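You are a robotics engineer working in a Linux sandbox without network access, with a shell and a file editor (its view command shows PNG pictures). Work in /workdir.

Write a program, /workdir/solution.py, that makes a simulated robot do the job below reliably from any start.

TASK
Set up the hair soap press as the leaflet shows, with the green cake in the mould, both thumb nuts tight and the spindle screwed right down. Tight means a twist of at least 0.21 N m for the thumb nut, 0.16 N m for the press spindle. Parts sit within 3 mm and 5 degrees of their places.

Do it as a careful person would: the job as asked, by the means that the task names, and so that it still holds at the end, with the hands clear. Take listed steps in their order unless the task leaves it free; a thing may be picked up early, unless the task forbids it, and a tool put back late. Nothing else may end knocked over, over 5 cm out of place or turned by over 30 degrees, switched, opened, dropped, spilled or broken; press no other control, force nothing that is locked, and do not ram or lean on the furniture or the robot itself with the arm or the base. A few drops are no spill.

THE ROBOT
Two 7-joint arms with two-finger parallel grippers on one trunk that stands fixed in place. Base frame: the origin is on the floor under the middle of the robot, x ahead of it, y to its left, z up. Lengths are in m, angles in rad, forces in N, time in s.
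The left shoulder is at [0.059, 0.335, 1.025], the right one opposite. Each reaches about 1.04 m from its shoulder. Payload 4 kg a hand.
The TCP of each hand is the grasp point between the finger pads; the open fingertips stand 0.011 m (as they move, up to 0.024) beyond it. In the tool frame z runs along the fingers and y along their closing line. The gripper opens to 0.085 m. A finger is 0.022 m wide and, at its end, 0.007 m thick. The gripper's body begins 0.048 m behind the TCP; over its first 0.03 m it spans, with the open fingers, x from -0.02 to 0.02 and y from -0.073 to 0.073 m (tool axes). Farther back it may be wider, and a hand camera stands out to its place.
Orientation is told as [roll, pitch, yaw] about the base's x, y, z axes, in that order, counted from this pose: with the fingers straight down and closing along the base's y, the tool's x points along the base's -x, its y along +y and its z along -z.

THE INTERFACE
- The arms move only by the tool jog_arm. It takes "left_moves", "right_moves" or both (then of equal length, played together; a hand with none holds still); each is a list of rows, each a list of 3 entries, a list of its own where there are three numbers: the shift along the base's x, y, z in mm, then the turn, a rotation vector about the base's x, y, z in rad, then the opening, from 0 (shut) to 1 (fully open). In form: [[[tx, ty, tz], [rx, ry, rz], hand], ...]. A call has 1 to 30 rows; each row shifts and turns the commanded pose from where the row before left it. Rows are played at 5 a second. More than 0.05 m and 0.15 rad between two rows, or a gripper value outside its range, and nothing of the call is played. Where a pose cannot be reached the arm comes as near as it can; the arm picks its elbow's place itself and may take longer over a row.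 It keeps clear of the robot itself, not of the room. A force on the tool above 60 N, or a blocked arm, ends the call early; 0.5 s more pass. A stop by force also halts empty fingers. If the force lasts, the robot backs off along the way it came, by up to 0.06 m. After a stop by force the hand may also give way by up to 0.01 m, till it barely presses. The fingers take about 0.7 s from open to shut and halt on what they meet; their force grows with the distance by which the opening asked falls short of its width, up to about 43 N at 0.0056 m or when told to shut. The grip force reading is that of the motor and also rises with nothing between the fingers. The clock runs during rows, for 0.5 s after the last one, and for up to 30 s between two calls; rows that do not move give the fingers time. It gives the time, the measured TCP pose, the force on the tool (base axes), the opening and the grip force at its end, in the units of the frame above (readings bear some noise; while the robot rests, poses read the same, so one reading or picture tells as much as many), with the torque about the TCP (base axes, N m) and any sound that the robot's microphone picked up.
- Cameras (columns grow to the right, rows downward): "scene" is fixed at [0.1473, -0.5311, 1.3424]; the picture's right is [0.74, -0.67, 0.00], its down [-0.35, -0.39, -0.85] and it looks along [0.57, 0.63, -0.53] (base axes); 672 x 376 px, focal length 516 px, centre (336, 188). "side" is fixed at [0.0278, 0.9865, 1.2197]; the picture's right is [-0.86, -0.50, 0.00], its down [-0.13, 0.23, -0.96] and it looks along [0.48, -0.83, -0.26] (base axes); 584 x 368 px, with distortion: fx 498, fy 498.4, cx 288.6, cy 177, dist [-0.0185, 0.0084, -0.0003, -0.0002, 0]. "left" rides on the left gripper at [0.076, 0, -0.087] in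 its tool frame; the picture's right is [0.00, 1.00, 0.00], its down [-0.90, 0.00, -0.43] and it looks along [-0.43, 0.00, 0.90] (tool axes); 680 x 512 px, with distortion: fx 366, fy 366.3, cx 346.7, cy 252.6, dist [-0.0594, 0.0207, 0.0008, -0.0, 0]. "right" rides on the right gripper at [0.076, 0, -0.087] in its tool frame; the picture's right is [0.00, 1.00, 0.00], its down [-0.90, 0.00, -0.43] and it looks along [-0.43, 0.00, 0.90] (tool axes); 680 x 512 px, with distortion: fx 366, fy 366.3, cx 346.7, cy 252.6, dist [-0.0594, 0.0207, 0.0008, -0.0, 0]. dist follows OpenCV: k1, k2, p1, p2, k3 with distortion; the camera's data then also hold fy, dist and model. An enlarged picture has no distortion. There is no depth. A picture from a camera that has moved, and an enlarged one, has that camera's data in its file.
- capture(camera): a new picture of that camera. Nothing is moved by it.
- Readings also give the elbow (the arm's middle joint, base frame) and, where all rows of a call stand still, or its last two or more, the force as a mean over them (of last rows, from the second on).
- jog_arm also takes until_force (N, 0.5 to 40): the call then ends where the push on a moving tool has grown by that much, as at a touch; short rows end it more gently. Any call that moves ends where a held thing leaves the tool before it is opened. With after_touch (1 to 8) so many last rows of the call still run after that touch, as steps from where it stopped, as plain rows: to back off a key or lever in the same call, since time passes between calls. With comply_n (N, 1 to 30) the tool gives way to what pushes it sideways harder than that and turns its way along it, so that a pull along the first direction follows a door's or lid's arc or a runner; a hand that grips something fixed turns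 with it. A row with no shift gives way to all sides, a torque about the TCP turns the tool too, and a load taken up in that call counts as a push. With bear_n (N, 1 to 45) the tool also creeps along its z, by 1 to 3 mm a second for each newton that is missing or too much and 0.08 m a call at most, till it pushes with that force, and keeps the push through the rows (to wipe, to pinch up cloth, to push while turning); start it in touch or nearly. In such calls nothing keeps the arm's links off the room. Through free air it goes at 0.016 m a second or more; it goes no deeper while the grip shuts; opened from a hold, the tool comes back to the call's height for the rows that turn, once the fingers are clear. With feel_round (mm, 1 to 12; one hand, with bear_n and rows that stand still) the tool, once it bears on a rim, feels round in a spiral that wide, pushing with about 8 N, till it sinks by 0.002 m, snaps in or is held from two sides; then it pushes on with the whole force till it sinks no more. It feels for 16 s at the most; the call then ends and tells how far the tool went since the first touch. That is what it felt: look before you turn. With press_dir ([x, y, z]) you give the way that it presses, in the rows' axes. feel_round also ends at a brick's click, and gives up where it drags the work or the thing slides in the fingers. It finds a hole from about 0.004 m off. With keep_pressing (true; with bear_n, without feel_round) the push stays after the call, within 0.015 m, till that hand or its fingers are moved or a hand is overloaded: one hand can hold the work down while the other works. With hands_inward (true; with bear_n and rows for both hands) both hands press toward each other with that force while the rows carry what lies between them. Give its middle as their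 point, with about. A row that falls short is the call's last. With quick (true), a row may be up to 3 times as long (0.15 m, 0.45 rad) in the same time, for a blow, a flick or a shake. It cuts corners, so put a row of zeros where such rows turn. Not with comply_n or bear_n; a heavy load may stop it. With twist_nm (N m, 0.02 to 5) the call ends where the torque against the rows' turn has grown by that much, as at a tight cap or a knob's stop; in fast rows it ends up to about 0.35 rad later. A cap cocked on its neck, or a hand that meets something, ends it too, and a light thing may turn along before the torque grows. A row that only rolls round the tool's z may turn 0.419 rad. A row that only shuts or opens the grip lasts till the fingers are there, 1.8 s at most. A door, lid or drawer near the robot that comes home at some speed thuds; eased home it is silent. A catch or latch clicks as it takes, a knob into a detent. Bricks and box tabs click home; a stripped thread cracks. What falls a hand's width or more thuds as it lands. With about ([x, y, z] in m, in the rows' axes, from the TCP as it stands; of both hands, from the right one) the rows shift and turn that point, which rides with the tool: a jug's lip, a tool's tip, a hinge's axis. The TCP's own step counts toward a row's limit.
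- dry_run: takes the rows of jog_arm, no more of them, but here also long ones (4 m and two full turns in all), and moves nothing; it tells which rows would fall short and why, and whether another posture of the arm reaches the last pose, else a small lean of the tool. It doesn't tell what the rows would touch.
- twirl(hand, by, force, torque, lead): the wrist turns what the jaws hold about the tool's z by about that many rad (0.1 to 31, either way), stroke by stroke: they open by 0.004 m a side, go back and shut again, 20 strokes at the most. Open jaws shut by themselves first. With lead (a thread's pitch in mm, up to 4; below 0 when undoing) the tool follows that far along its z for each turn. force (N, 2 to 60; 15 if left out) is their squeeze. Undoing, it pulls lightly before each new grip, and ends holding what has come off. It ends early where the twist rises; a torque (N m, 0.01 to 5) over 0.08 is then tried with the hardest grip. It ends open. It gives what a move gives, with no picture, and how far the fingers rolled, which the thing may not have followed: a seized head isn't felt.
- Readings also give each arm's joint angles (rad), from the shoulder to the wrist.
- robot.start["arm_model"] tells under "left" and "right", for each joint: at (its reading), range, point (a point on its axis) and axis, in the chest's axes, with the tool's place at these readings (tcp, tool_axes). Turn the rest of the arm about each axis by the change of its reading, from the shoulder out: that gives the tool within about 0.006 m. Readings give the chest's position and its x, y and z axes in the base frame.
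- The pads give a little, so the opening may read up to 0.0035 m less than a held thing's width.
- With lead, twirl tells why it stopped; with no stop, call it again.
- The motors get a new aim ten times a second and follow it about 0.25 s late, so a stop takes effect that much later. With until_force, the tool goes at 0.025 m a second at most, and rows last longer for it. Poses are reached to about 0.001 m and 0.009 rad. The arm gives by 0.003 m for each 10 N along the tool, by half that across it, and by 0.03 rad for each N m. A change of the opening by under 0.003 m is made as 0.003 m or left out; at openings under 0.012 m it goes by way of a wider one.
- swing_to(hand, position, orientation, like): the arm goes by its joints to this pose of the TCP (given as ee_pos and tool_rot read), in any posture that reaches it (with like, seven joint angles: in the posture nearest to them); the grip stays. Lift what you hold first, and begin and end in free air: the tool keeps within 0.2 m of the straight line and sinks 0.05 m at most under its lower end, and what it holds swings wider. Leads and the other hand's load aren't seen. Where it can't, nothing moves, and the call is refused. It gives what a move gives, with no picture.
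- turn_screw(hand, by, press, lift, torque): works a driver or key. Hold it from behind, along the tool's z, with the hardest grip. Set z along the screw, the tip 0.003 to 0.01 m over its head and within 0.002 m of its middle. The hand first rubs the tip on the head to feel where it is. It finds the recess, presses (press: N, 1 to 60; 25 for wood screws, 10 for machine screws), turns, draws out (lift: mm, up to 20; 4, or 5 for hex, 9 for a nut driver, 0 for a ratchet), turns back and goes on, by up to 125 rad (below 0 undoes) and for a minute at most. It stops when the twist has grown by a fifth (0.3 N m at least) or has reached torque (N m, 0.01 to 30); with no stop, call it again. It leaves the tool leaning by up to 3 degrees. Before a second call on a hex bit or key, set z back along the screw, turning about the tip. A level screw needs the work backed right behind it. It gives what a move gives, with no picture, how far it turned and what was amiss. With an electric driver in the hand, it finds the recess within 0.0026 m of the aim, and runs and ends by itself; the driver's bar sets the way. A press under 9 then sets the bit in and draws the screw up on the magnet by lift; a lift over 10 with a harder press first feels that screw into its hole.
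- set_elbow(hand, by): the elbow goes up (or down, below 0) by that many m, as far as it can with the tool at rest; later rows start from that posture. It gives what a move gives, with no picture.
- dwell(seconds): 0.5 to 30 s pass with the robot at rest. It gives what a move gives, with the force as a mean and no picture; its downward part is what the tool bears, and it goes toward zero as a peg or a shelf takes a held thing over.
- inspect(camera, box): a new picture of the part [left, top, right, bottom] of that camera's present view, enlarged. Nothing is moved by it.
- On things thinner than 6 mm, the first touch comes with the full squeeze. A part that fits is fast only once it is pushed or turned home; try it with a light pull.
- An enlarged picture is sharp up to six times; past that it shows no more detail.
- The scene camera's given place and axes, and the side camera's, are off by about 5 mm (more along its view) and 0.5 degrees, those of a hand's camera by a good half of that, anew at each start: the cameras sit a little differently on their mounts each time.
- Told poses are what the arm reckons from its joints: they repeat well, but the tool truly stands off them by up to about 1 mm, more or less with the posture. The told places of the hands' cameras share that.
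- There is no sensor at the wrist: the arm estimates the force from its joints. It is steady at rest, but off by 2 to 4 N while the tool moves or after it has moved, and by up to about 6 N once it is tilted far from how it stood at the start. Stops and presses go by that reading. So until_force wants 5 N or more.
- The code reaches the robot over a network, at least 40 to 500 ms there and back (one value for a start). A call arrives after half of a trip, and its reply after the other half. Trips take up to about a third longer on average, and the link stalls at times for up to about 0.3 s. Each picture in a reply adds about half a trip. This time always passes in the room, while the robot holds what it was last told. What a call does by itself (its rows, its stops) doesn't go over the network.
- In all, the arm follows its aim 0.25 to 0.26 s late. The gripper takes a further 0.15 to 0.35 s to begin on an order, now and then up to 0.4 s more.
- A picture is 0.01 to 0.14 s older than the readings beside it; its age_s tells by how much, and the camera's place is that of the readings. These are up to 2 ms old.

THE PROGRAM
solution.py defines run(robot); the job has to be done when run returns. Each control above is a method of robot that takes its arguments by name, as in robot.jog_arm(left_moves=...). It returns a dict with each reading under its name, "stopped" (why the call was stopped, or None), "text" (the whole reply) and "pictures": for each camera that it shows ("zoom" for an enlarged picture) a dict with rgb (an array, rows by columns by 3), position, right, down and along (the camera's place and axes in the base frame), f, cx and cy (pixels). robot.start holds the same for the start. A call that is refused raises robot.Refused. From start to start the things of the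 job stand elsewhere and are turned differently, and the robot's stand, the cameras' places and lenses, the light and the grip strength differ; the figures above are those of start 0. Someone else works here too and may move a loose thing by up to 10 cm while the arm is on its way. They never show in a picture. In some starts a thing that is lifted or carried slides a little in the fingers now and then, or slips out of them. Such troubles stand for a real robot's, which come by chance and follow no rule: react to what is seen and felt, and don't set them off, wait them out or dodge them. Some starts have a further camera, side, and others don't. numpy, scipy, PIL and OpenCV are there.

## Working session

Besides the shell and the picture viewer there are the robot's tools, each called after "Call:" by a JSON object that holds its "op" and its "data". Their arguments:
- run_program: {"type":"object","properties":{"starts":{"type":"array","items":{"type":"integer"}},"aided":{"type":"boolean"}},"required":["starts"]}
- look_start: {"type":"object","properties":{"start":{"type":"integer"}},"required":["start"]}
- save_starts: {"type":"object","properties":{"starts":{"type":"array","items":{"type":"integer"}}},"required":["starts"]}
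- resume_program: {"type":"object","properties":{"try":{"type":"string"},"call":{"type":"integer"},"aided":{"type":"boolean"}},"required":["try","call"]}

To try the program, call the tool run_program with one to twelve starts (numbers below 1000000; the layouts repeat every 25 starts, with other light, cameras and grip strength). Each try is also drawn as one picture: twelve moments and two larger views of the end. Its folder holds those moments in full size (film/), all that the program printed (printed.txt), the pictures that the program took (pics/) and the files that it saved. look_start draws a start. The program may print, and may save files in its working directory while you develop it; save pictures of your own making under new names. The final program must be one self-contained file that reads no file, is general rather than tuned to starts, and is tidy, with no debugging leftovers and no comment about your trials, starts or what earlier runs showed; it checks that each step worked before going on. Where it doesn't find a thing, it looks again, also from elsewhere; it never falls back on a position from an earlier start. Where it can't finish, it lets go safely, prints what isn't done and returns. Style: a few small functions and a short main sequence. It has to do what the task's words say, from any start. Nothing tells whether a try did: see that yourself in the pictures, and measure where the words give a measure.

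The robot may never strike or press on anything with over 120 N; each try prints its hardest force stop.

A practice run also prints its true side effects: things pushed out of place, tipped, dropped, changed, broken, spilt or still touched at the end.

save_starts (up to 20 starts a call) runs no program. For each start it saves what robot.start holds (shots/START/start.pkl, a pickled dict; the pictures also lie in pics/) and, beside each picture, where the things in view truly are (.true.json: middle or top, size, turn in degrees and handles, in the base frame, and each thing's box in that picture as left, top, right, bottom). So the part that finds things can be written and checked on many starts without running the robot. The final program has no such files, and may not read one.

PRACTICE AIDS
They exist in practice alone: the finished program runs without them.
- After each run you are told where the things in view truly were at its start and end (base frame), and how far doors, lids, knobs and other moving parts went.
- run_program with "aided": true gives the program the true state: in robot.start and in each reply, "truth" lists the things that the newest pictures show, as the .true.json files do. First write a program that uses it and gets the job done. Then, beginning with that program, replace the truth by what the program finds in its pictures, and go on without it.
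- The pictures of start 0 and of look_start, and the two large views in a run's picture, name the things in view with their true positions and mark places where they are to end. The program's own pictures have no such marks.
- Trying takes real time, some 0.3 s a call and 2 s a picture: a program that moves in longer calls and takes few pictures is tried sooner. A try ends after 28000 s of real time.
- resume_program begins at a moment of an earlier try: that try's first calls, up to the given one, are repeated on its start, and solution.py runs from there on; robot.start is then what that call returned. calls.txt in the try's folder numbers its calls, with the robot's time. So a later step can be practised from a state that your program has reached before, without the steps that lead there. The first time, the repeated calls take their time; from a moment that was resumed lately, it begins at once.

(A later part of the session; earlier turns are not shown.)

```bash
cd /workdir; sed -n 1,620p solution.py
```

```text
"""Sets up the hair soap press: die, ring, cake, piston, bridge, two thumb nuts and the spindle.

Every part is found and measured by fitting a model of its edges to the hand cameras' pictures.
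Lengths are in m and angles in rad. A part's own frame has its origin in the middle of its underside.
"""
from collections import Counter, namedtuple
from contextlib import suppress
from functools import lru_cache
from itertools import combinations, product

import cv2
import numpy as np
from numpy.linalg import norm
from scipy.spatial.transform import Rotation

MM, DEG = 0.001, np.pi / 180
UP = np.array([0.0, 0.0, 1.0])
TABLE_TOP, TABLE_EDGE = 0.745, 0.495


class Trouble(Exception):
    """A step did not work."""


# ---------------------------------------------------------------- poses

class Pose:
    """A rigid motion; `a @ b` chains two of them, or moves the points b."""

    def __init__(self, p=(0, 0, 0), R=np.eye(3)):
        self.p, self.R = np.array(p, float), np.array(R, float)

    def __matmul__(self, other):
        if isinstance(other, Pose):
            return Pose(self @ other.p, self.R @ other.R)
        return np.asarray(other) @ self.R.T + self.p

    def __add__(self, shift):
        return Pose(self.p + shift, self.R)

    @property
    def inv(self):
        R = np.linalg.inv(self.R)
        return Pose(-R @ self.p, R)

    @property
    def axis(self):
        return self.R[:, 2]

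    @property
    def yaw(self):
        return np.arctan2(self.R[1, 0], self.R[0, 0])

    @property
    def tilt(self):
        return np.arccos(np.clip(self.R[2, 2], -1, 1))


def turn(x=0.0, y=0.0, z=0.0):
    return Rotation.from_rotvec([x, y, z]).as_matrix()


def rotation_between(a, b):
    return Rotation.from_matrix(b @ a.T).as_rotvec()


def level(angle):
    return np.array([np.cos(angle), np.sin(angle), 0.0])


def wrap(angle):
    return (angle + np.pi) % (2 * np.pi) - np.pi


def hand_axes(heading, lean):
    """Tool axes with the camera on the side of `heading` and the fingers leaning that way."""
    return turn(z=heading) @ turn(y=-lean) @ np.diag([1.0, -1.0, -1.0])


def grid(*axes):
    return np.stack(np.meshgrid(*axes, indexing="ij"), -1).reshape(-1, len(axes))


# ---------------------------------------------------------------- the things (sizes in mm)

def circle(r, z, x=0.0, lobes=0.0, count=None):
    a = np.linspace(0, 2 * np.pi, (count or int(np.clip(4 * r, 20, 60))) + 1)
    r = r + lobes * np.cos(6 * a)
    return np.c_[x + r * np.cos(a), r * np.sin(a), z + 0 * a]


def line(a, b, step=5.0):
    return np.linspace(a, b, int(norm(np.subtract(b, a)) / step) + 2)


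def rectangle(length, width, z, corner):
    x, y = length / 2, width / 2
    return [edge for s in (1, -1) for edge in (line([corner - x, s * y, z], [x - corner, s * y, z]),
                                               line([s * x, corner - y, z], [s * x, y - corner, z]))]


def anyhow(r, g, b, usual):
    return g >= 0


def red(r, g, b, usual):
    return (r > 1.6 * g) & (r > 1.7 * b)


def lime(r, g, b, usual):
    return (g > 0.95 * r) & (g > 1.3 * b) & (r > 1.15 * b)


def green(r, g, b, usual):
    return (g > 1.08 * r) & (g > 1.04 * b)


def white(r, g, b, usual):
    return (np.minimum(r, b) > 0.72 * np.maximum(r, b)) & (g > np.minimum(1.1 * usual, 225))


def black(r, g, b, usual):
    return (g < 0.33 * usual) | (g < 0.6 * usual) & (g < 1.2 * np.maximum(r, b)) & (r < 1.25 * b)


def yellow(r, g, b, usual):
    return (g > 1.5 * b) & (g > 0.7 * r)


def wooden(r, g, b, usual):
    return (r > 1.12 * b) & (r >= g)


def pink(r, g, b, usual):
    return (r > 1.04 * g) & (b > 0.94 * g)


class Shape:
    """A thing's sharp edges, its upright barrels (x, radius, foot, top, lobes) and a block (length, width, top).

    For the first search it has a round mark (radius, height), a test of its colour and its likely turns; `falls` are
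    the further sets of turns in which it may come to lie when it is dropped.
    """

    def __init__(self, name, edges, barrels=(), block=None, mark=None, tint=anyhow, turns=(np.eye(3),), middle=None,
                 bore=-np.inf, sure=0.42, spots=None, falls=()):
        self.name, self.tint, self.turns, self.falls, self.bore, self.sure = name, tint, turns, falls, bore * MM, sure
        self.points = np.vstack([(e[1:] + e[:-1]) / 2 for e in edges]) * MM
        self.tangents = np.vstack([np.diff(e, axis=0) for e in edges])
        self.tangents /= norm(self.tangents, axis=1, keepdims=True)
        self.barrels = [np.r_[barrel, 0][:5] * MM for barrel in barrels]
        self.block = block and np.array(block) * MM
        self.mark = mark and np.array(mark) * MM
        self.height = self.points[:, 2].max()
        self.middle = UP * (middle * MM if middle else self.height / 2)
        self.radius = norm(self.points - self.middle, axis=1).max()
        self.breadth = self.points[:, 1].max()
        self.spots = self.middle + circle(0.55 * self.breadth, 0, count=6)[1:] if spots is None else spots * MM

    def posed(self, middle, R):
        return Pose(middle - R @ self.middle, R)

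    def resting(self, spot, R):
        """The pose in that turn with the middle over the spot and the lowest point level with it."""
        return Pose(spot - R @ self.middle * (1, 1, 0) - UP * min(0, (self.points @ R[2]).min()), R)

    def hides(self, points, eye):
        """Which points (own frame) the barrels hide from the eye."""
        ray, hidden, skin = eye - points, np.zeros(len(points), bool), 0.4 * MM
        for x, r, foot, top, lobes in self.barrels:
            ends = (np.array([[foot + skin], [top - skin]]) - points[:, 2]) / (ray[:, 2] + 1e-12)
            enter, leave = np.maximum(ends.min(0), 0), ends.max(0)
            offset = points[:, :2] - [x, 0]
            nearest = np.clip(-(offset * ray[:, :2]).sum(1) / (ray[:, :2] ** 2 + 1e-12).sum(1), enter, leave)
            u, v = (offset + nearest[:, None] * ray[:, :2]).T
            hidden |= (leave > enter) & (np.hypot(u, v) < r + lobes * np.cos(6 * np.arctan2(v, u)) - skin)
        exits = points + ray * (self.height * (ray[:, 2:] > 0) - points[:, 2:]) / (ray[:, 2:] + 1e-12)
        return hidden & (np.maximum(norm(points[:, :2], axis=1) - skin, norm(exits[:, :2], axis=1) + skin) > self.bore)

    def outline(self, eye):
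        """The points and tangents of the edges and flanks that show from the eye (own frame)."""
        points, tangents = [self.points], [self.tangents]
        for x, r, foot, top, lobes in self.barrels:
            if np.hypot(eye[0] - x, eye[1]) > max(1.2 * r, 0.2 * abs(eye[2])):
                rim, z = circle(r, 0, x, lobes, 120), np.arange(foot + 1.5 * MM, top - MM, 2 * MM)
                bearing = np.angle(((rim - eye) @ (1, 1j, 0)) / (x - eye @ (1, 1j, 0)))
                for flank in rim[[bearing.argmin(), bearing.argmax()]]:
                    points.append(flank + z[:, None] * UP)
                    tangents.append(np.tile(UP, (len(z), 1)))
        points, tangents = np.vstack(points), np.vstack(tangents)
        shown = ~self.hides(points, eye)
        return points[shown], tangents[shown]


class Thing:
    """A shape at a pose."""

    def __init__(self, shape, pose):
        self.shape, self.pose = shape, pose

    @property
    def middle(self):
        return self.pose @ self.shape.middle

    @property
    def points(self):
        return self.pose @ self.shape.points

    def gaps(self, points):
        """How far each point is outside the thing."""
        points, block = self.pose.inv @ points, self.shape.block
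        gaps = [np.c_[np.hypot(points[:, 0] - x, points[:, 1]) - r - lobes, abs(points[:, 2] - (foot + top) / 2)
                      - (top - foot) / 2] for x, r, foot, top, lobes in self.shape.barrels]
        if block is not None:
            gaps.append(abs(points - UP * block / 2) - block / 2)
        gaps = np.min([norm(np.maximum(gap, 0), axis=1) + np.minimum(gap.max(1), 0) for gap in gaps], axis=0)
        return np.maximum(gaps, self.shape.bore - np.hypot(points[:, 0], points[:, 1]))

    def hides(self, points, eye):
        rays = (eye - points) / norm(eye - points, axis=1, keepdims=True)
        way = points[:, None] + np.arange(0.001, 0.13, 0.005)[:, None] * rays[:, None]
        return (self.gaps(way.reshape(-1, 3)).reshape(len(points), -1) < -0.3 * MM).any(1)


def nearby(things, part, distance=0.2):
    return [thing for thing in things if thing.gaps(part.middle[None])[0] < distance]


def yaws(count, span=np.pi):
    return [turn(z=a) for a in np.arange(count) * span / count]


def tipped(tilt, count):
    return [R @ turn(y=tilt) for R in yaws(count, 2 * np.pi)]


def box(name, length, width, top, corner=1, holes=(), **more):
    edges = rectangle(length, width, top, corner) + [circle(r, top, x) for x, r in holes]
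    spots = grid((-0.4, 0.4), (-0.25, 0.25), [1]) * (length, width, top)
    return Shape(name, edges, block=(length, width, top), spots=spots, **{"turns": yaws(45), **more})


def spindle(knob_edges, lobes):
    return Shape("press spindle", knob_edges + [circle(11, 18), circle(11, 23), circle(3.7, 0.6)],
                 [(0, 3.7, 0.6, 3), (0, 5.6, 3, 18), (0, 11, 18, 23), (0, 6, 23, 38), (0, 20, 40, 52, lobes)],
                 mark=(19, 25), tint=black, turns=[np.eye(3)] + tipped(66 * DEG, 24) + tipped(90 * DEG, 24),
                 falls=[FLIPPED], middle=46, sure=0.22, spots=np.vstack([circle(16, z, count=8)[1:] for z in (41, 51)]))


POST = 70
ASKEW = [np.eye(3)] + tipped(15 * DEG, 8) + tipped(27 * DEG, 8)
LEANING = [R @ turn(z=-Pose(R=R).yaw) for R in ASKEW + tipped(7 * DEG, 8)]
LYING, FLIPPED = tipped(90 * DEG, 48), [R @ turn(x=np.pi) for R in ASKEW]
BASE = Shape("press base",
             rectangle(182.9, 109.2, 13.8, 12) + [circle(30.9, 12.6)]
             + [circle(r, z, x) for x in (POST, -POST) for r, z in ((8, 84.6), (3, 107.6))],
             [(x, *post) for x in (POST, -POST) for post in ((8, 14, 84.6), (3.9, 84.6, 107))],
             block=(184, 110, 14), mark=(30.5, 13), tint=green, turns=yaws(45), middle=13,
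             spots=circle(44, 13, count=6)[1:])
DIE = Shape("flower die", [circle(29.5, 1), circle(29.5, 7.8), circle(24.5, 16.5), circle(23.3, 17.8)],
            [(0, 29.5, 0, 7.8), (0, 24.5, 8, 16.5)], mark=(29.5, 8), tint=white, turns=ASKEW, falls=[FLIPPED])
RING = Shape("mould ring", [circle(29, 0.5), circle(29.05, 43.9), circle(26.2, 43.9)],
             [(0, 29, 0, 43.5)], mark=(28, 44), turns=ASKEW, falls=[LYING[:24]], bore=25)
CAKE = Shape("soap cake", [circle(22.3, 1.2), circle(22, 20)],
             [(0, 22.35, 1, 20)], mark=(22.5, 20), tint=lime, turns=ASKEW, falls=[LYING[:24]])
PISTON = Shape("press piston", [circle(24.4, 0.7), circle(24.4, 15.4), circle(10.6, 30.8)],
               [(0, 24.45, 0, 15.4), (0, 10.8, 16, 30.8)], mark=(24.5, 15), tint=red, turns=ASKEW,
               falls=[LYING[::2], tipped(130 * DEG, 24), FLIPPED])
BRIDGE = box("press bridge", 172, 32, 14, 7, ((0, 6.6), (POST, 4.9), (-POST, 4.9)), mark=(6.6, 14), sure=0.6)
NUT = Shape("thumb nut", [circle(13.55, 14), circle(4.35, 14), circle(13.55, 4.05), circle(8.9, 0), circle(5.15, 0)],
            [(0, 13.9, 4.05, 13.8), (0, 8.9, 0, 4.05)], mark=(14, 13), turns=ASKEW,
            falls=[LYING[::2], FLIPPED[:9]], bore=4.35)
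SPINDLE = spindle([circle(r, z, 0, 0.08 * r, 36) for r, z in ((18.05, 38), (20, 40), (20, 52), (18.05, 54))], 1.6)
PLAIN_SPINDLE = spindle([circle(19.5, z, count=48) for z in (38.5, 53.5)], 0)
BOARD = box("work board", 530, 500, 9, turns=[turn(z=a * DEG) for a in range(-8, 9)])
TABLE = box("table", 900, 2000, 30)
LEAFLET = box("leaflet", 120, 420, 290)
STAND = box("parts stand", 70, 70, 25, 6, [(0, 6.5)], tint=wooden, turns=yaws(24, 90 * DEG))
CARTON = box("hair oil carton", 72, 24, 22, tint=yellow)
BAR = box("shampoo bar", 56, 40, 20, tint=pink)
PADS = Shape("finger pads", [line(*np.multiply(ends, (1, s, 1)), 1.2) for s in (1, -1) for ends in (
    ((10.6, 44.62, -23), (10.6, 44.62, 5)), ((10.6, 49.68, -23), (10.6, 49.68, 5)),
    ((10.6, 45.3, -25.4), (10.6, 49, -25.4)), ((10.6, 45.3, 9.01), (10.6, 49, 9.01)),
    ((-5, 42.55, 11.36), (5, 42.55, 11.36)), ((-10.6, 42.55, -12), (-10.6, 42.55, 5)))])


# ---------------------------------------------------------------- seeing

# How firmly a fit holds to its first guess in x, y, z and in the turns about them.
FREE = np.array([0.02, 0.02, 0.02, 1e-4, 1e-4, 1e-5])
STEADY = np.array([0.02, 0.02, 0.02, 1e3, 1e3, 1e-5])
SLIDING = np.array([0.02, 0.02, 1e5, 1e3, 1e3, 1e-5])


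def fingertip(opening):
    """How far the fingertips stand beyond the TCP."""
    return np.sqrt(0.0571 ** 2 - (opening / 2 - 0.0055) ** 2) - 0.0325


class View:
    """An enlarged picture from a hand camera, with the camera's pose."""

    def __init__(self, picture, camera):
        self.camera, self.f, self.centre = camera, picture["f"], np.array([picture["cx"], picture["cy"]]) - 0.5
        self.rgb = cv2.GaussianBlur(picture["rgb"].astype(np.float32), (0, 0), 1.0)
        self.free = np.pad(np.ones(np.subtract(self.rgb.shape[:2], 6), np.uint8), 3)
        self.burnt = cv2.erode(np.uint8(self.rgb.min(2) > 245), np.ones((5, 5)))
        self.usual, self.fields, self.screens = np.median(self.rgb[..., 1]), {}, []

    def project(self, points):
        local = self.camera.inv @ points
        depth = np.maximum(local[..., 2], 0.005)
        return self.centre + self.f * local[..., :2] / depth[..., None], depth

    def block_out(self, *corners):
        """Marks what a convex body hides."""
        pixels = np.clip(self.project(np.vstack(corners))[0], -2e4, 2e4).astype(np.int32)
        cv2.fillConvexPoly(self.free, cv2.convexHull(pixels), 0)
        self.fields = {}

    def block_out_hand(self, tool, opening):
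        inner, tip = opening / 2 - 0.4 * MM, fingertip(opening) + 0.5 * MM
        for s in (1, -1):
            self.block_out(tool @ grid((-0.0115, 0.0115), (s * inner, s * (inner + 0.009)), (tip - 0.04, tip)))
            self.block_out(tool @ grid((-0.014, 0.014), (s * inner, s * (inner + 0.016)), [tip - 0.038]),
                           tool @ grid((-0.02, 0.02), (s * 0.01, s * 0.075), [-0.062]))
        self.block_out(tool @ grid((-0.02, 0.02), (-0.07, 0.07), (-0.08, -0.055)))

    @staticmethod
    def sample(image, pixels):
        flat = pixels.reshape(-1, pixels.shape[-2], 2).astype(np.float32)
        return cv2.remap(image, flat, None, cv2.INTER_LINEAR).reshape(pixels.shape[:-1] + image.shape[2:])

    def seen(self, pixels):
        """How many of the pixels could show an edge; those that are burnt out to white count for little."""
        return (self.sample(self.free, pixels) * (1 - 0.75 * self.sample(self.burnt, pixels))).sum(-1)

    def field(self, blur):
        """The direction of the picture's edges as a double angle, weak where there are none."""
        blur = round(np.clip(blur, 0.8, 14) ** 0.5 * 3) ** 2 / 9
        if blur not in self.fields:
            gx, gy = (cv2.Sobel(self.rgb, -1, *d) / 8 for d in ((1, 0), (0, 1)))
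< truncated 78 characters >), (gx * gx + gy * gy).sum(2)], -1)
            tensor = cv2.GaussianBlur(tensor / np.sqrt(tensor[..., 2:] + 4), (0, 0), blur)
            self.fields[blur] = tensor[..., :2] / (tensor[..., 2:] + 4 / blur ** 0.5) * self.free[..., None]
        return self.fields[blur]

    def outline(self, shape, pose):
        """The shape's visible edge points, their pixels and depths, and the edges' normals in the picture."""
        points, tangents = shape.outline(pose.inv @ self.camera.p)
        for screen in self.screens:
            shown = ~screen.hides(pose @ points, self.camera.p) | (screen.shape is shape)
            if shown.any():
                points, tangents = points[shown], tangents[shown]
        pixels, depth = self.project(pose @ points)
        along = self.project(pose @ (points + 1e-4 * tangents))[0] - pixels
        return pose @ points, pixels, depth, along[:, ::-1] * (-1, 1) / (norm(along, axis=1, keepdims=True) + 1e-12)

    def agreement(self, shape, pose, shifts, slack):
        """For each shift of the pose: the summed agreement with the picture's edges, and the points seen."""
        points, _, depth, normal = self.outline(shape, pose)
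        pixels = self.project(points + shifts[:, None])[0]
        double = np.c_[normal[:, 0] ** 2 - normal[:, 1] ** 2, 2 * normal[:, 0] * normal[:, 1]].astype(np.float32)
        found = self.sample(self.field(slack * self.f / depth.mean()), pixels)
        return np.einsum("spk,pk->s", found, double), self.seen(pixels)

    def colouring(self, shape, pose, shifts):
        """For each shift of the pose: how many of the shape's spots have its colour, and how many are seen."""
        pixels = self.project(pose @ shape.spots + shifts[:, None])[0]
        free, colours = self.sample(self.free, pixels), self.sample(self.rgb, pixels).transpose(2, 0, 1)
        return (free * shape.tint(*colours, self.usual)).sum(1), free.sum(1)

    def misses(self, shape, pose, reach):
        """The outline's points, the normals of the planes of sight through the edges near them, and their misses."""
        points, pixels, depth, normal = self.outline(shape, pose)
        span = np.clip(reach * self.f / depth.mean(), 2.5, 40)
        steps = np.arange(-span - 1, span + 1.1, 0.5)
        across = pixels[:, None] + steps[:, None] * normal[:, None]
        profile = sum(self.sample(self.rgb, across + a * normal[:, None, ::-1] * (-1, 1)) for a in (-2, 0, 2)) / 3
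        slope = norm(profile[:, 2:] - profile[:, :-2], axis=2) * self.sample(self.free, across)[:, 1:-1]
        before, at, after, steps = slope[:, :-2], slope[:, 1:-1], slope[:, 2:], steps[2:-2]
        merit = ((at > before) & (at >= after) & (at > 2.5)) * np.sqrt(at) * np.exp(-(steps / span) ** 2)
        best = np.arange(len(points)), merit.argmax(1)
        offset = steps[best[1]] + 0.25 * (before - after)[best] / np.minimum((before - 2 * at + after)[best], -1e-6)
        planes = np.c_[normal, -((normal * (pixels - self.centre)).sum(1) + offset) / self.f] @ self.camera.R.T
        good = (merit[best] > 0) & (self.sample(self.free, pixels) > 0)
        return points[good], planes[good], ((points - self.camera.p) * planes).sum(1)[good]


def share(tallies, least):
    """The hits for each point seen, from the views' tallies of both; less where no view sees the least number."""
    hits, seen = np.swapaxes(tallies, 0, 1)
    return hits.sum(0) / np.maximum(seen.sum(0), 1) * np.minimum(seen.max(0) / least, 1)


def agreement(views, shape, pose, shifts=np.zeros((1, 3)), slack=0.0, least=0.4):
    """From 0 to 1: how well the shape's edges lie on those in the pictures, for each shift of the pose."""
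    return share([view.agreement(shape, pose, shifts, slack) for view in views], least * len(shape.points))


def robust_step(jacobian, misses, scale, stiffness, moved=0.0):
    """The step that cancels most misses, against a spring that pulls back to where the fit began."""
    step = np.zeros(len(stiffness))
    for _ in range(4):
        weighted = jacobian.T / (1 + ((misses + jacobian @ step) / scale) ** 2)
        step = -np.linalg.solve(weighted @ jacobian + np.diag(stiffness), weighted @ misses + stiffness * moved)
    return step


def refine(views, shape, pose, reach=3 * MM, stiffness=FREE):
    """Draws the shape's edges onto those in the pictures."""
    moved = np.zeros(6)
    for reach in np.geomspace(reach, 0.4 * MM, 9):
        points, planes, misses = map(np.concatenate, zip(*(view.misses(shape, pose, reach) for view in views)))
        middle = pose @ shape.middle
        step = robust_step(np.c_[planes, np.cross(points - middle, planes)], misses, 0.3 * reach, stiffness, moved)
        pose, moved = shape.posed(middle + step[:3], turn(*step[3:]) @ pose.R), moved + step
    return pose


def tinted(views, shape, pose, shifts=np.zeros((1, 3))):
    """From 0 to 1: how much of what the views show of the shape has its colour, for each shift of the pose."""
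    return share([view.colouring(shape, pose, shifts) for view in views], 0.5 * len(shape.spots))


def likeness(views, shape, pose, shifts=np.zeros((1, 3)), slack=0.0):
    """The agreement of the edges, lessened where the colour is wrong, and none below the table's top."""
    above = (pose @ shape.points)[:, 2].min() + shifts[:, 2] > TABLE_TOP - 0.008
    colour = 1.0 if shape.tint is anyhow else 0.4 + 0.6 * tinted(views, shape, pose, shifts)
    return above * colour * agreement(views, shape, pose, shifts, slack)


def settle(views, shape, pose, reach=3 * MM):
    """The refined fit (score, pose); a thing is taken to stand level unless it fits clearly better askew."""
    fits = []
    if shape is not BASE:
        pose, reach = refine(views, shape, pose, reach), MM
        fits.append((0.92 * likeness(views, shape, pose)[0], pose))
    if abs(pose.axis[2]) > np.cos(12 * DEG):
        R = turn(z=pose.yaw) @ turn(x=np.pi * (pose.axis[2] < 0))
        pose = refine(views, shape, shape.posed(pose @ shape.middle, R), reach, STEADY)
        fits.append((likeness(views, shape, pose)[0], pose))
    return best(fits)


def best(fits):
    return max(fits, key=lambda fit: fit[0])


def lattice(spread, step):
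    return grid(*(np.arange(-round(s / step), round(s / step) + 1) * step for s in spread))


def locate(views, shape, middle, turns, spread, step, tries=6):
    """The best fit (score, pose) of the shape with its middle within `spread` (x, y, z) of a point."""
    shifts, guesses = lattice(spread, step), []
    for R in turns:
        scores = likeness(views, shape, shape.posed(middle, R), shifts, 0.45 * step)
        guesses.append((scores.max(), shape.posed(middle + shifts[scores.argmax()], R)))
    guesses[1:] = sorted(guesses[1:], key=lambda guess: -guess[0])  # the first turn is the likeliest, so it is tried
    return best(settle(views, shape, pose, step) for _, pose in guesses[:tries])


def spins(shape, R):
    """The turn R, and those about the shape's own axis that look different."""
    return [R @ spin for spin in yaws(6 if shape is SPINDLE else 1, 60 * DEG)]


def search(views, shape, middle, spread, turns):
    """The best fit (score, pose) of the shape near a point, in about one of these turns."""
    if shape is not SPINDLE:
        return locate(views, shape, middle, turns, spread, min(4 * MM, shape.radius / 7))
    pose = locate(views, PLAIN_SPINDLE, middle, turns, spread, 4 * MM)[1]
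    return locate(views, shape, pose @ shape.middle, spins(shape, pose.R), (0.004,) * 3, 2 * MM)


def slide(view, thing):
    """The best fit (score, pose) of a thing that is known within a few mm; seen from above, it keeps its height."""
    ray = thing.middle - view.camera.p
    plane, stiffness = (np.eye(3), SLIDING) if -ray[2] / norm(ray) > np.sin(25 * DEG) else (view.camera.R, STEADY)
    shifts = lattice((0.004, 0.004, 0), 0.5 * MM) @ plane.T
    scores = agreement([view], thing.shape, thing.pose, shifts, 0.3 * MM)
    pose = refine([view], thing.shape, thing.pose + shifts[scores.argmax()], MM, stiffness)
    return agreement([view], thing.shape, pose, least=0.08)[0], pose


def likely_places(views, shape, places, turns=()):
    """The places (on the bench) over which the shape shows best: its outline in these turns, or else its mark."""
    def merit(some):
        first, shifts = some[0], some - some[0]
        if turns:
            return np.max([likeness(views, shape, shape.resting(first, R), shifts, 2 * MM) for R in turns], 0)
        mark, centre = Shape("mark", [circle(shape.mark[0] / MM, 0)]), first + UP * (shape.mark[1] + 0.003)
        return (agreement(views, mark, Pose(centre), shifts, 2 * MM)
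                + tinted(views, shape, Pose(centre - shape.middle), shifts))

    merits, found = np.concatenate([merit(some) for some in np.array_split(places, len(places) // 3000 + 1)]), []
    for _ in range(3):
        found.append(places[merits.argmax()])
        merits[norm(places - found[-1], axis=1) < 0.022] = -1
    return found


# ---------------------------------------------------------------- the arms

WIDEST, HAND_LENGTH, WRIST_REACH = 0.085, 0.3095, (0.3, 0.727)
CAMERA = Pose((0.076, 0, -0.087), turn(y=-25.5 * DEG) @ turn(z=90 * DEG))
TOOL_AT_ZERO = np.diag([-1.0, 1.0, -1.0])
EASY_POSTURE = [-0.3, 0.6, -0.6, 1.5, 0.4, 1.2, 0.0]


def skin(low, high, step):
    points = grid(*(np.linspace(a, b, int((b - a) / step) + 2) for a, b in zip(low, high)))
    return points[((points == low) | (points == high)).any(1)]


@lru_cache(None)
def hand_points(opening):
    """Points on the outside of the hand, in the tool frame."""
    inner, tip = opening / 2 / MM, fingertip(opening) / MM
    half = np.vstack([skin((-11, inner, tip - 32), (11, inner + 7.5, tip), 4),
                      skin((-14, inner, -50), (14, inner + 22, tip - 32), 8),
                      skin((-20, 0, -90), (20, 73, -48), 8), skin((-55, 0, -125), (38, 38, -85), 10),
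                      skin((38, 0, -125), (100, 17, -78), 10), skin((-45, 0, -175), (85, 45, -125), 20),
                      skin((-50, 0, -330), (50, 50, -175), 30)])
    return np.vstack([half, half * (1, -1, 1)]) * MM


def aimed(point, distance, heading, lean):
    """The tool pose whose camera looks at the point from that distance."""
    R = hand_axes(heading, lean)
    return Pose(point - R @ (CAMERA @ (UP * distance)), R)


class Arm:
    """One arm with its tool pose as read and as commanded (aim), its camera and its load (posed in the tool frame)."""

    def __init__(self, robot, side):
        self.robot, self.side = robot, side
        self.sign = 1 if side == "left" else -1
        chest = Pose(robot.start["chest position"], np.transpose(robot.start["chest axes"]))
        self.shoulder = chest @ robot.start["arm_model"][side]["point"][1]
        self.camera, self.opening, self.load, self.taken_at = CAMERA, WIDEST, None, None
        self.read(robot.start)
        self.aim = self.tool

    def read(self, reply):
        """Takes in the readings, and tells whether the call was stopped."""
        position, angles, self.width, self.force, self.torque = (
            np.array(reply[f"{self.side}_{name}"]) for name in ("ee_pos", "tool_rot", "grip_width", "force", "torque"))
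        self.tool = Pose(position, Rotation.from_euler("xyz", angles).as_matrix() @ TOOL_AT_ZERO)
        return bool(reply.get("stopped"))

    def bearing(self, point):
        return np.arctan2(*(point - self.shoulder)[1::-1])

    def spare_reach(self, tool):
        distance = norm(tool.p - HAND_LENGTH * tool.axis - self.shoulder)
        return min(distance - WRIST_REACH[0], WRIST_REACH[1] - distance)

    def unfold(self, tool):
        """Position, swing from straight down and twist from the outward bearing: in these terms paths are straight."""
        swing = np.cross(-UP, tool.axis) / np.sinc(np.arccos(np.clip(-tool.axis[2], -0.99, 1)) / np.pi)
        return np.r_[tool.p, swing[:2], wrap(Pose(R=turn(*-swing) @ tool.R).yaw - self.bearing(tool.p))]

    def between(self, start, end, step):
        a, b = self.unfold(start), self.unfold(end)
        turning = norm((b - a)[3:5]) + abs(b - a)[5] + 2 * norm((b - a)[:2])
        return [Pose(k[:3], turn(*k[3:5]) @ hand_axes(k[5] + self.bearing(k[:3]), 0))
                for k in np.linspace(a, b, int(max(norm((b - a)[:3]) / step, turning / 0.135)) + 2)[1:]]

    def play(self, poses, **stops):
        """Goes through the poses, and tells whether something stopped the hand."""
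        rows = [[((b.p - a.p) / MM).tolist(), rotation_between(a.R, b.R).tolist(), self.opening / WIDEST]
                for a, b in zip([self.aim] + poses, poses)]
        stopped = any(self.read(self.robot.jog_arm(**{f"{self.side}_moves": rows[first:first + 30]}, **stops))
                      for first in range(0, len(rows), 30))
        self.aim = self.tool if stopped else poses[-1]
        return stopped

    def follow(self, poses, **stops):
        """Goes through the poses in free air, and sees that it arrives."""
        if self.play(poses + poses[-1:], **stops):
            raise Trouble(f"the {self.side} arm was stopped on its way")
        shift, twist = self.tool.p - self.aim.p, rotation_between(self.aim.R, self.tool.R)
        trust = np.clip(norm(shift) / 0.003, 0.3, 1)
        self.aim = Pose(self.aim.p + trust * shift, turn(*trust * twist) @ self.aim.R)
        if norm(shift) > 0.012 or norm(twist) > 5 * DEG:
            raise Trouble(f"the {self.side} arm fell short")

    def move(self, *goals, step=0.035, **stops):
        self.follow([pose for a, b in zip((self.aim,) + goals, goals) for pose in self.between(a, b, step)], **stops)

    def lower(self, height, force):
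        """Lowers the tool slowly to that height, and tells whether it met something."""
        return self.play(self.between(self.aim, self.aim + UP * (height - self.aim.p[2]), 0.002), until_force=force)

    def feel_down(self):
        """Bears down lightly, and feels round till the load sinks into its place."""
        self.play([self.aim] * 2, bear_n=8, feel_round=4, press_dir=[0, 0, -1])
        self.aim = self.tool

    def grip(self, opening):
        self.opening = float(min(opening, WIDEST))
        self.play([self.aim] * 2)

    def close(self, grip, part):
        self.grip(0)
        if abs(self.width - grip.width) > 0.004:
            raise Trouble(f"the fingers did not close on the {part.shape.name}")

    def raised(self, tool, ceiling):
        """The pose lifted till the hand and its load are above the ceiling."""
        points = np.vstack([hand_points(0.04), self.load.points]) if self.load else hand_points(0.04)
        return tool + UP * max(0.0, ceiling - (tool @ points)[:, 2].min())

    def travel(self, goal, ceiling):
        """Goes up above the ceiling, across, and carefully down to the goal."""
        top, end = self.raised(self.aim, ceiling), self.raised(goal, ceiling)
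        self.move(top, *(self.raised(pose, ceiling) for pose in self.between(top, end, 0.03)))
```

```bash
cd /workdir; sed -n 621,1000p solution.py
```

```text
        if end.p[2] > goal.p[2] + MM:
            self.move(goal, step=0.005, until_force=8)

    def swing(self, goal, ceiling):
        """Goes to a pose high over the bench, ending in an easy posture."""
        self.opening = WIDEST
        with suppress(Trouble):
            self.move(self.raised(self.aim, ceiling + 0.06))
        angles = Rotation.from_matrix(goal.R @ TOOL_AT_ZERO).as_euler("xyz")
        try:
            self.read(self.robot.swing_to(hand=self.side, position=goal.p.tolist(), orientation=angles.tolist(),
                                          like=EASY_POSTURE))
            self.aim = self.tool
        except self.robot.Refused:
            self.travel(goal, ceiling)

    def view(self, box):
        picture = self.robot.inspect(camera=self.side, box=[int(k) for k in box])["pictures"]["zoom"]
        return View(picture, self.tool @ self.camera)

    def look(self, point, radius, at_load=False):
        """An enlarged picture of what lies within the radius of the point."""
        x, y, z = (self.tool @ self.camera).inv @ point
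        centre = np.clip((345, 253) + 360 * np.array([x, y]) / z, (60, 45), (620, 467))
        half = max(45, 366 * radius / z) * np.array([4 / 3, 1])
        view = self.view([*np.maximum(centre - half, 0), *np.minimum(centre + half, (680, 512))])
        view.block_out_hand(self.tool, self.width)
        if self.load and not at_load:
            view.block_out(self.tool @ self.load.pose @ (1.05 * self.load.shape.points))
        return view

    def calibrate(self):
        """Finds how the camera sits on the hand, from how it shows the open fingers."""
        views = [self.view(box) for box in ((110, 300, 290, 440), (410, 300, 590, 440))]
        camera, middle = views[0].camera, self.tool @ PADS.middle
        score, seen = best(locate(views, PADS, middle + camera.axis * depth, [self.tool.R], (6 * MM,) * 3, 1.5 * MM)
                           for depth in (-7 * MM, 0, 7 * MM))
        if score > 0.6:
            self.camera = seen.inv @ camera


# ---------------------------------------------------------------- choosing a grip

PLAY, STANDOFF = 0.012, 0.035


class Grip:
    """A way to hold a part, such that a point on the pads (across, back from the tip) is at (x, z) of the part."""

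    def __init__(self, width, lean, pad, at, roll=0, dislike=0.0):
        self.width, self.dislike = width * MM, dislike + lean / 50 + abs(roll) / 360
        R = hand_axes(0, lean * DEG)
        self.pose = Pose(np.array([at[0], 0, at[1]]) * MM - R @ (pad[0] * MM, 0, fingertip(self.width) - pad[1] * MM),
                         R @ turn(z=roll * DEG))


def flank_grips(width, lowest, x=0, margin=11):
    """Grips on an upright flank at x, with the fingers' lower corner at the height `lowest`."""
    return [Grip(width, lean, (-11, 0), (x + margin * (lean / 45 - 1), lowest), dislike=abs(x) / 12)
            for lean in (0, 12, 24, 36, 48)]


def righting_grips(width, lowest, width_below, highest):
    """Grips from the side and from below, with the fingers' corner at the height `lowest` or `highest`."""
    ways = list(product((48, 60, 75, 90), (0, 180)))
    return ([Grip(width, lean, (-11, 0), (lean / 9 - 5, lowest), roll) for lean, roll in ways]
            + [Grip(width_below, 180 - lean, (11, 0), (lean / 9 - 5, highest), roll)
               for lean, roll in ways + list(product((0, 12, 24, 36), [180]))])


RIGHTING_GRIPS = {DIE: righting_grips(49, 8.3, 59, 12), RING: righting_grips(58, 15, 58, 29),
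                  CAKE: righting_grips(45, 4, 45, 18), PISTON: righting_grips(22, 18, 49, 20),
                  NUT: righting_grips(28, 2.5, 28, 11.5), SPINDLE: righting_grips(42, 38, 42, 51), BRIDGE: []}
GRIPS = {
    DIE: flank_grips(49, 8.3, margin=4),
    RING: flank_grips(58, 22),
    CAKE: flank_grips(45, 8),
    PISTON: flank_grips(22, 18),
    BRIDGE: [grip for x in (0, -18, 18, -36, 36) for grip in flank_grips(32, 2.5, x)],
    NUT: flank_grips(28, 2.5),
    SPINDLE: flank_grips(42, 38)  # a lying one is taken by the knob's flank, by the collar or by the knob's faces
    + [Grip(42, lean, (0, depth), (0, 46), roll, 8 / depth - 0.6)
       for depth, lean, roll in product((12, 7, 3), range(30, 91, 10), (0, 180))]
    + [Grip(22, lean, (0, 5), (0, 23), roll, 1.7) for lean, roll in product((75, 90), (0, 180))]
    + [Grip(16, 90, (0, 3), (-14, 46), roll, 2.2) for roll in (90, -90)],
}


def awkwardness(arm, tool, width, things, ceiling):
    """How hard it is to bring the hand to this pose and away again; infinite where it cannot be done."""
    spare = min(arm.spare_reach(tool), arm.spare_reach(arm.raised(tool, ceiling)))
    twist = abs(arm.unfold(tool)[5])
    if spare < 0 or twist > 150 * DEG:
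        return np.inf
    shut, wide = tool @ hand_points(width), tool @ hand_points(width + PLAY)
    if any(thing.gaps(shut).min() < 0.3 * MM for thing in things):
        return np.inf
    swept = np.vstack([wide + UP * 0.004 - tool.axis * back for back in (0, STANDOFF / 2, STANDOFF)])
    room = min(thing.gaps(swept).min() for thing in things)
    return 3 * max(0, 1 - room / 0.006) + max(0, 1 - spare / 0.03) + (twist / 2.2) ** 2 if room > MM else np.inf


def easiest(bench, arm, part, hold, width, lifted=None):
    """The (awkwardness, tool pose) of the best way round to hold the part so (tool pose in the part's frame)."""
    things, ceiling = nearby(bench.obstacles(lifted or part), part), bench.ceiling + part.shape.height / 2
    tools = [part.pose @ Pose(R=spin) @ hold for spin in yaws(2 if part.shape is BRIDGE else 36, 2 * np.pi)]
    return min(((awkwardness(arm, tool, width, things, ceiling), tool) for tool in tools), key=lambda way: way[0])


def rests(bench, part):
    """The part as it could be set down on free spots on and by the board: from upright to upside down."""
    spots = []
    for y, span, z in ((0.03, 0.19, BOARD.height), (-0.21, 0.19, BOARD.height), (0.33, 0.05, 0)):
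        places = bench.furniture[0].pose @ grid(np.arange(-0.21, -0.1, 0.02), np.arange(y, y + span, 0.02), [z])
        room = np.min([thing.gaps(places) for thing in bench.loose + bench.press if thing is not part], axis=0)
        spots += [places[room.argmax()]] * int(room.max() > part.shape.radius + 0.015)
    tipping = np.arctan2(part.shape.breadth, part.shape.height / 2)
    tilts = np.r_[tipping * np.array([] if part.shape is SPINDLE else [0, 0.45, 0.75, 0.88]), 90 * DEG, np.pi]
    return [Thing(part.shape, part.shape.resting(spot, R)) for tilt in tilts[tilts < part.pose.tilt + 28 * DEG]
            for spot in spots for R in tipped(tilt, 8 if tilt or part.shape is BRIDGE else 1)]


def ways_to(bench, arms, part, grips, goals):
    """For each goal that the part can be taken to: the best (arm, grip, tool pose there, tool pose at the goal)."""
    takes = [(*easiest(bench, arm, part, grip.pose, grip.width), arm, grip) for arm, grip in product(arms, grips)]
    for goal in goals:
        ways = [(np.inf,)]
        for taking, take, arm, grip in takes:
            if taking < np.inf:
                putting, put = easiest(bench, arm, goal, grip.pose, grip.width, lifted=part)
                distrust = 0.3 * sum(bench.failures[arm, other] for other in grips + [grip])
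                ways.append((taking + putting + grip.dislike + distrust, arm, grip, take, put))
        cost, *way = min(ways, key=lambda way: way[0])
        if cost < np.inf:
            yield way


def plan_carry(bench, arms, part, seated):
    """The arm, the grip and the tool pose for taking the part and, if it must be set down first, the pose for that."""
    for arm, grip, take, _ in ways_to(bench, arms, part, GRIPS[part.shape], [seated]):
        return arm, grip, take, None
    for way in ways_to(bench, arms, part, GRIPS[part.shape] + RIGHTING_GRIPS[part.shape], rests(bench, part)):
        return way
    raise Trouble(f"no grip reaches both the {part.shape.name} and its place")


def plan_strokes(bench, part, home):
    """The arm, the grip and the widest run of headings (from, to) for turning the part down to its home."""
    things, ways = nearby(bench.obstacles(part), part), []
    for arm, grip in product(bench.arms, GRIPS[part.shape][:5]):
        headings = arm.bearing(home.p) + np.arange(-70, 71, 10) * DEG
        tools = [Pose(home.p, turn(z=heading)) @ grip.pose for heading in headings]
        easy = [awkwardness(arm, tool, grip.width, things, bench.ceiling) < 2 for tool in tools]
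        dislike = 2 * grip.dislike + 0.6 * bench.failures[arm, grip]
        ways += [(headings[b] - headings[a] - dislike, arm, grip, (headings[b], headings[a]))
                 for a, b in combinations(range(len(easy)), 2) if b - a >= 5 and all(easy[a:b + 1])]
    if not ways:
        raise Trouble(f"there is no room to turn the {part.shape.name}")
    return best(ways)[1:]


# ---------------------------------------------------------------- the bench

LOOSE = (BRIDGE, DIE, PISTON, CAKE, RING, NUT, NUT, STAND, SPINDLE, BAR, CARTON)
LOOKOUTS = (((0.45, 0.2, 45), (0.60, 0.17, 25.5)), ((0.48, 0.33, 38), (0.57, 0.14, 30)))


def block_out(views, thing):
    for view in views:
        view.screens = []
        view.block_out(*(thing.points + 2.5 * MM * corner for corner in grid(*[(-1, 1)] * 3)))


class Bench:
    """The robot's arms, and what is known of the furniture, the loose things and the press with its seated parts."""

    def __init__(self, robot):
        self.arms, self.troubles = [Arm(robot, side) for side in ("left", "right")], (Trouble, robot.Refused)
        self.furniture, self.loose, self.press, self.surveys = [], [], [], 0
        self.dropped = set()  # the shapes that may have fallen, and so may lie any way up
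        self.gauge = None  # the arm whose camera measured the press last
        self.way, self.failures = None, Counter()  # the (arm, grip) in use, and how often each has failed

    @property
    def ceiling(self):
        """A height that clears all that stands on the board."""
        return max((thing.points[:, 2].max() for thing in self.loose + self.press), default=0.9) + 0.018

    def obstacles(self, part):
        return [thing for thing in self.furniture + self.loose + self.press if thing is not part]

    def neighbours(self, part):
        return nearby([thing for thing in self.loose if thing is not part], part, 0.05)

    def lying(self, shape):
        return [thing for thing in self.loose if thing.shape is shape]

    def nearer(self, thing):
        return self.arms[int(thing.middle[1] < 0)]

    def other(self, arm):
        return self.arms[arm is self.arms[0]]

    def park(self, arm):
        pose = Pose((0.52, arm.sign * 0.5, 1.03), hand_axes(arm.sign * 20 * DEG, 0))
        if norm(arm.tool.p - pose.p) > 0.02:
            arm.swing(pose, self.ceiling)

    def lookout(self, arm, x, y, lean):
        R = hand_axes(0, lean * DEG)
        return Pose((x, arm.sign * y, 1.13) - R @ CAMERA.p, R)

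    def overview(self, arm, x, y, lean):
        arm.swing(self.lookout(arm, x, y, lean), self.ceiling)
        view = arm.view((10, 8, 670, 504))
        view.block_out_hand(arm.tool, arm.width)
        view.block_out(grid((0.3, TABLE_EDGE + 0.005), (-0.8, 0.8), [TABLE_TOP]))
        return view

    def search_fallen(self, views, shape, guesses, spread):
        """The fit (score, pose) near one of the guesses (middle, turns) that explains most edges and has a footing."""
        def merit(fit):
            gap = min(thing.gaps(fit[1] @ shape.points).min() for thing in self.furniture + self.press)
            seen = sum(view.seen(view.outline(shape, fit[1])[1]) for view in views)
            return (fit[0] - 0.2) * seen / (1 + min(gap / 0.006, 1) ** 2)

        score, pose = max((search(views, shape, middle, spread, turns) for middle, turns in guesses), key=merit)
        return 1.2 * score, pose

    def find(self, views, shape):
        """The best fit (score, pose) of the shape on the board or beside it."""
        step = 5 * MM if shape.mark is None else 3 * MM
        places = grid(np.arange(TABLE_EDGE + 0.01, 0.88, step), np.arange(-0.48, 0.48, step), [TABLE_TOP + 0.0045])
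        places[:, 1] += self.furniture[0].pose.p[1]
        if shape is not BASE and shape not in self.dropped:
            places = places[self.press[0].gaps(places + UP * 0.008) > 0]
        for thing in self.loose + self.press:
            if thing.shape in (BASE, STAND) and thing.shape is not shape:
                places[thing.gaps(places + UP * 0.008) < 0] += UP * thing.shape.block[2]
        likely = likely_places(views, shape, places, shape.turns[::3] if shape.mark is None else ())
        if shape in self.dropped:
            guesses = [(place + UP * 0.02, shape.turns) for place in likely]
            guesses += [(shape.resting(place, turns[0]) @ shape.middle, turns) for turns in shape.falls
                        for place in likely_places(views, shape, places, turns[::2])]
            return self.search_fallen(views, shape, guesses, (0.008, 0.008, 0.012))
        rise, depth = (0.024, 0.008) if shape is SPINDLE else (shape.middle[2], 0.004)
        return best(search(views, shape, place + UP * rise, (0.012, 0.012, depth), shape.turns) for place in likely)

    def find_base(self, views):
        """The best fit (score, pose) of the base; parts on it hide its mark, so it is sought round its last place."""
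        fits = [self.find(views, BASE)] if len(self.press) < 2 else []
        for view in views:
            view.screens = self.press[1:]
        for base in self.press[:1]:
            turns = [turn(z=angle * DEG) @ base.pose.R for angle in range(-16, 17, 4)]
            fits.append(locate(views, BASE, base.middle, turns, (0.1, 0.1, 0), 4 * MM))
        return best(fits)

    def survey(self):
        """Looks over the bench with both hands, each time from elsewhere, and finds all things anew."""
        views = [self.overview(arm, *lookout) for lookout in LOOKOUTS[self.surveys % 2] for arm in self.arms]
        self.surveys, self.loose = self.surveys + 1, []
        if not self.furniture:
            board = locate(views, BOARD, np.array([0.78, 0, 0.75]), BOARD.turns, (0.06, 0.25, 0), 8 * MM)[1]
            board.p[2] = TABLE_TOP
            self.furniture = [Thing(BOARD, board), Thing(TABLE, Pose((0.94, 0, TABLE_TOP - TABLE.height))),
                              Thing(LEAFLET, board @ Pose((0.065, 0, 0), turn(y=15 * DEG)) @ Pose((0.06, 0, 0)))]
        for view in views:
            view.block_out(self.furniture[2].pose @ grid([-0.06], (-0.22, 0.22), (-0.02, 0.29)))
        score, pose = self.find_base(views)
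        self.press, self.gauge = self.press or [Thing(BASE, pose)], None
        self.move_press(pose @ Pose(R=turn(z=np.pi * (pose.R[:, 0] @ self.press[0].pose.R[:, 0] < 0))))
        missing = list(LOOSE)
        for part in self.press[1:]:
            missing.remove(part.shape)
            block_out(views, part)
        for shape in sorted(missing, key=lambda shape: shape in self.dropped):
            score, pose = self.find(views, shape)
            if score > 0.7 * shape.sure:
                self.loose.append(Thing(shape, pose))
                if shape is not STAND:
                    block_out(views, self.loose[-1])

    def close_views(self, arm, point, radius):
        """Pictures of the point from two sides, which change with each survey."""
        self.park(self.other(arm))
        lean, views = np.interp(norm((point - arm.shoulder)[:2]), (0.5, 0.8, 1.0), (0, 28, 50)), []
        for aside, more in ((12, 24), (-8, 0)) if self.surveys % 2 else ((-20, 24), (15, 5)):
            heading = arm.bearing(point) + arm.sign * aside * DEG
            tool = aimed(point, max(0.25, 2.6 * radius), heading, (lean + more) * DEG)
            arm.travel(arm.raised(tool, self.ceiling), self.ceiling)
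            views.append(arm.look(point, radius))
        return views

    def grounded(self, shape, pose):
        """The pose raised by as much as the shape seems sunk into the board or the table."""
        points = np.vstack([pose @ shape.points, pose.p])
        return pose + UP * max(0.0, *(-top.gaps(points).min() for top in self.furniture[:2]))

    def measure(self, arm, part):
        """Looks closely at a loose part, and corrects its pose and those of its neighbours."""
        views = self.close_views(arm, part.middle, part.shape.radius / 2 + 0.06)
        for thing in [part] + self.neighbours(part):
            shape, spread = thing.shape, (0.02, 0.02, 0.012)
            if shape in self.dropped:
                guesses = product([thing.middle], (shape.turns, *shape.falls))
                score, pose = self.search_fallen(views, shape, guesses, spread)
            else:
                score, pose = search(views, shape, thing.middle, spread, [thing.pose.R, *shape.turns])
            if score > shape.sure:
                thing.pose = self.grounded(shape, pose)
            elif thing is part:
                raise Trouble(f"the {part.shape.name} is not where it was")

    def move_press(self, pose):
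        shift = pose @ self.press[0].pose.inv
        for part in self.press:
            part.pose = shift @ part.pose

    def measure_press(self, arm, *expected):
        """Looks closely at the press, which may also bear the expected parts, and corrects its pose."""
        base = self.press[0]
        views = self.close_views(arm, base.pose @ (0, 0, 0.05), 0.105)
        for view in views:
            view.screens = self.press[1:] + list(expected)
        score, pose = locate(views, BASE, base.middle, [base.pose.R], (0.012, 0.012, 0), 2 * MM)
        if score < 0.25:
            raise Trouble("the press is not where it was")
        self.move_press(pose)
        self.gauge = arm
        return views


# ---------------------------------------------------------------- the job

# A part is centred at x (mm) of the one it goes on. Heights of its underside, in mm over the base's: where it first
# enters, where the hand lets go, where it then rests, and where it ends. A thread has a pitch (mm) and a twist (N m).
Step = namedtuple("Step", "shape on x enters let_go rests ends pitch twist", defaults=(0, 0))
STEPS = (Step(DIE, BASE, 0, 14, 9, 9, 9),
         Step(RING, DIE, 0, 27, 17, 17, 17),
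         Step(CAKE, RING, 0, 61, 55, 27, 27),
         Step(PISTON, RING, 0, 61, 49, 49, 49),
         Step(BRIDGE, BASE, 0, 108, 85, 85, 85),
         Step(NUT, BASE, POST, 108, 106.5, 106.5, 99, 1.25, 0.21),
         Step(NUT, BASE, -POST, 108, 106.5, 106.5, 99, 1.25, 0.21),
         Step(SPINDLE, BRIDGE, 0, 99, 91.5, 91, 81, 1.75, 0.16))
SPARE_TURNS = 5  # fingers that slip on a tight nut still draw it a little tighter
SLIPPING = 2.0  # a twist (N m) that is not reached, for the fingers slip first
FIRM = 20 * DEG  # a stroke that the twist stops within this angle has met a part that no longer turns


def support(bench, step):
    return next(part for part in bench.press if part.shape is step.on)


def seat(bench, step, height):
    """The step's part as it would sit on the press at that height."""
    base = bench.press[0].pose
    x, y, _ = (base if step.shape is CAKE else support(bench, step).pose) @ (step.x * MM, 0, 0)
    return Thing(step.shape, Pose((x, y, base.p[2] + height * MM), turn(z=base.yaw)))


def sight_part(bench, arm, part):
    """Sees that the part still lies before the fingers, corrects its pose, and gives the correction."""
    view = arm.look(part.middle, part.shape.radius + 0.01)
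    view.screens = bench.neighbours(part) + bench.press
    score, pose = best(slide(view, Thing(part.shape, Pose(part.pose.p, R))) for R in spins(part.shape, part.pose.R))
    if part.shape is SPINDLE:  # its edges are faint, but it is black from every side
        score *= 0.4 + 0.6 * tinted([view], SPINDLE, pose)[0]
    if score < part.shape.sure - 0.1:
        raise Trouble(f"the {part.shape.name} has been moved")
    shift = (pose @ part.shape.middle - part.middle) * (score > 0.45 and part.shape is not SPINDLE)
    part.pose += shift
    return shift


def lift(bench, arm, grip):
    """Lifts the load a little, after drawing it back along the fingers till the bridge is not overhead."""
    points, back = arm.aim @ np.vstack([hand_points(grip.width), arm.load.points]), np.zeros(3)
    column = np.vstack([points + UP * height for height in np.arange(0.02, 0.11, 0.01)])
```

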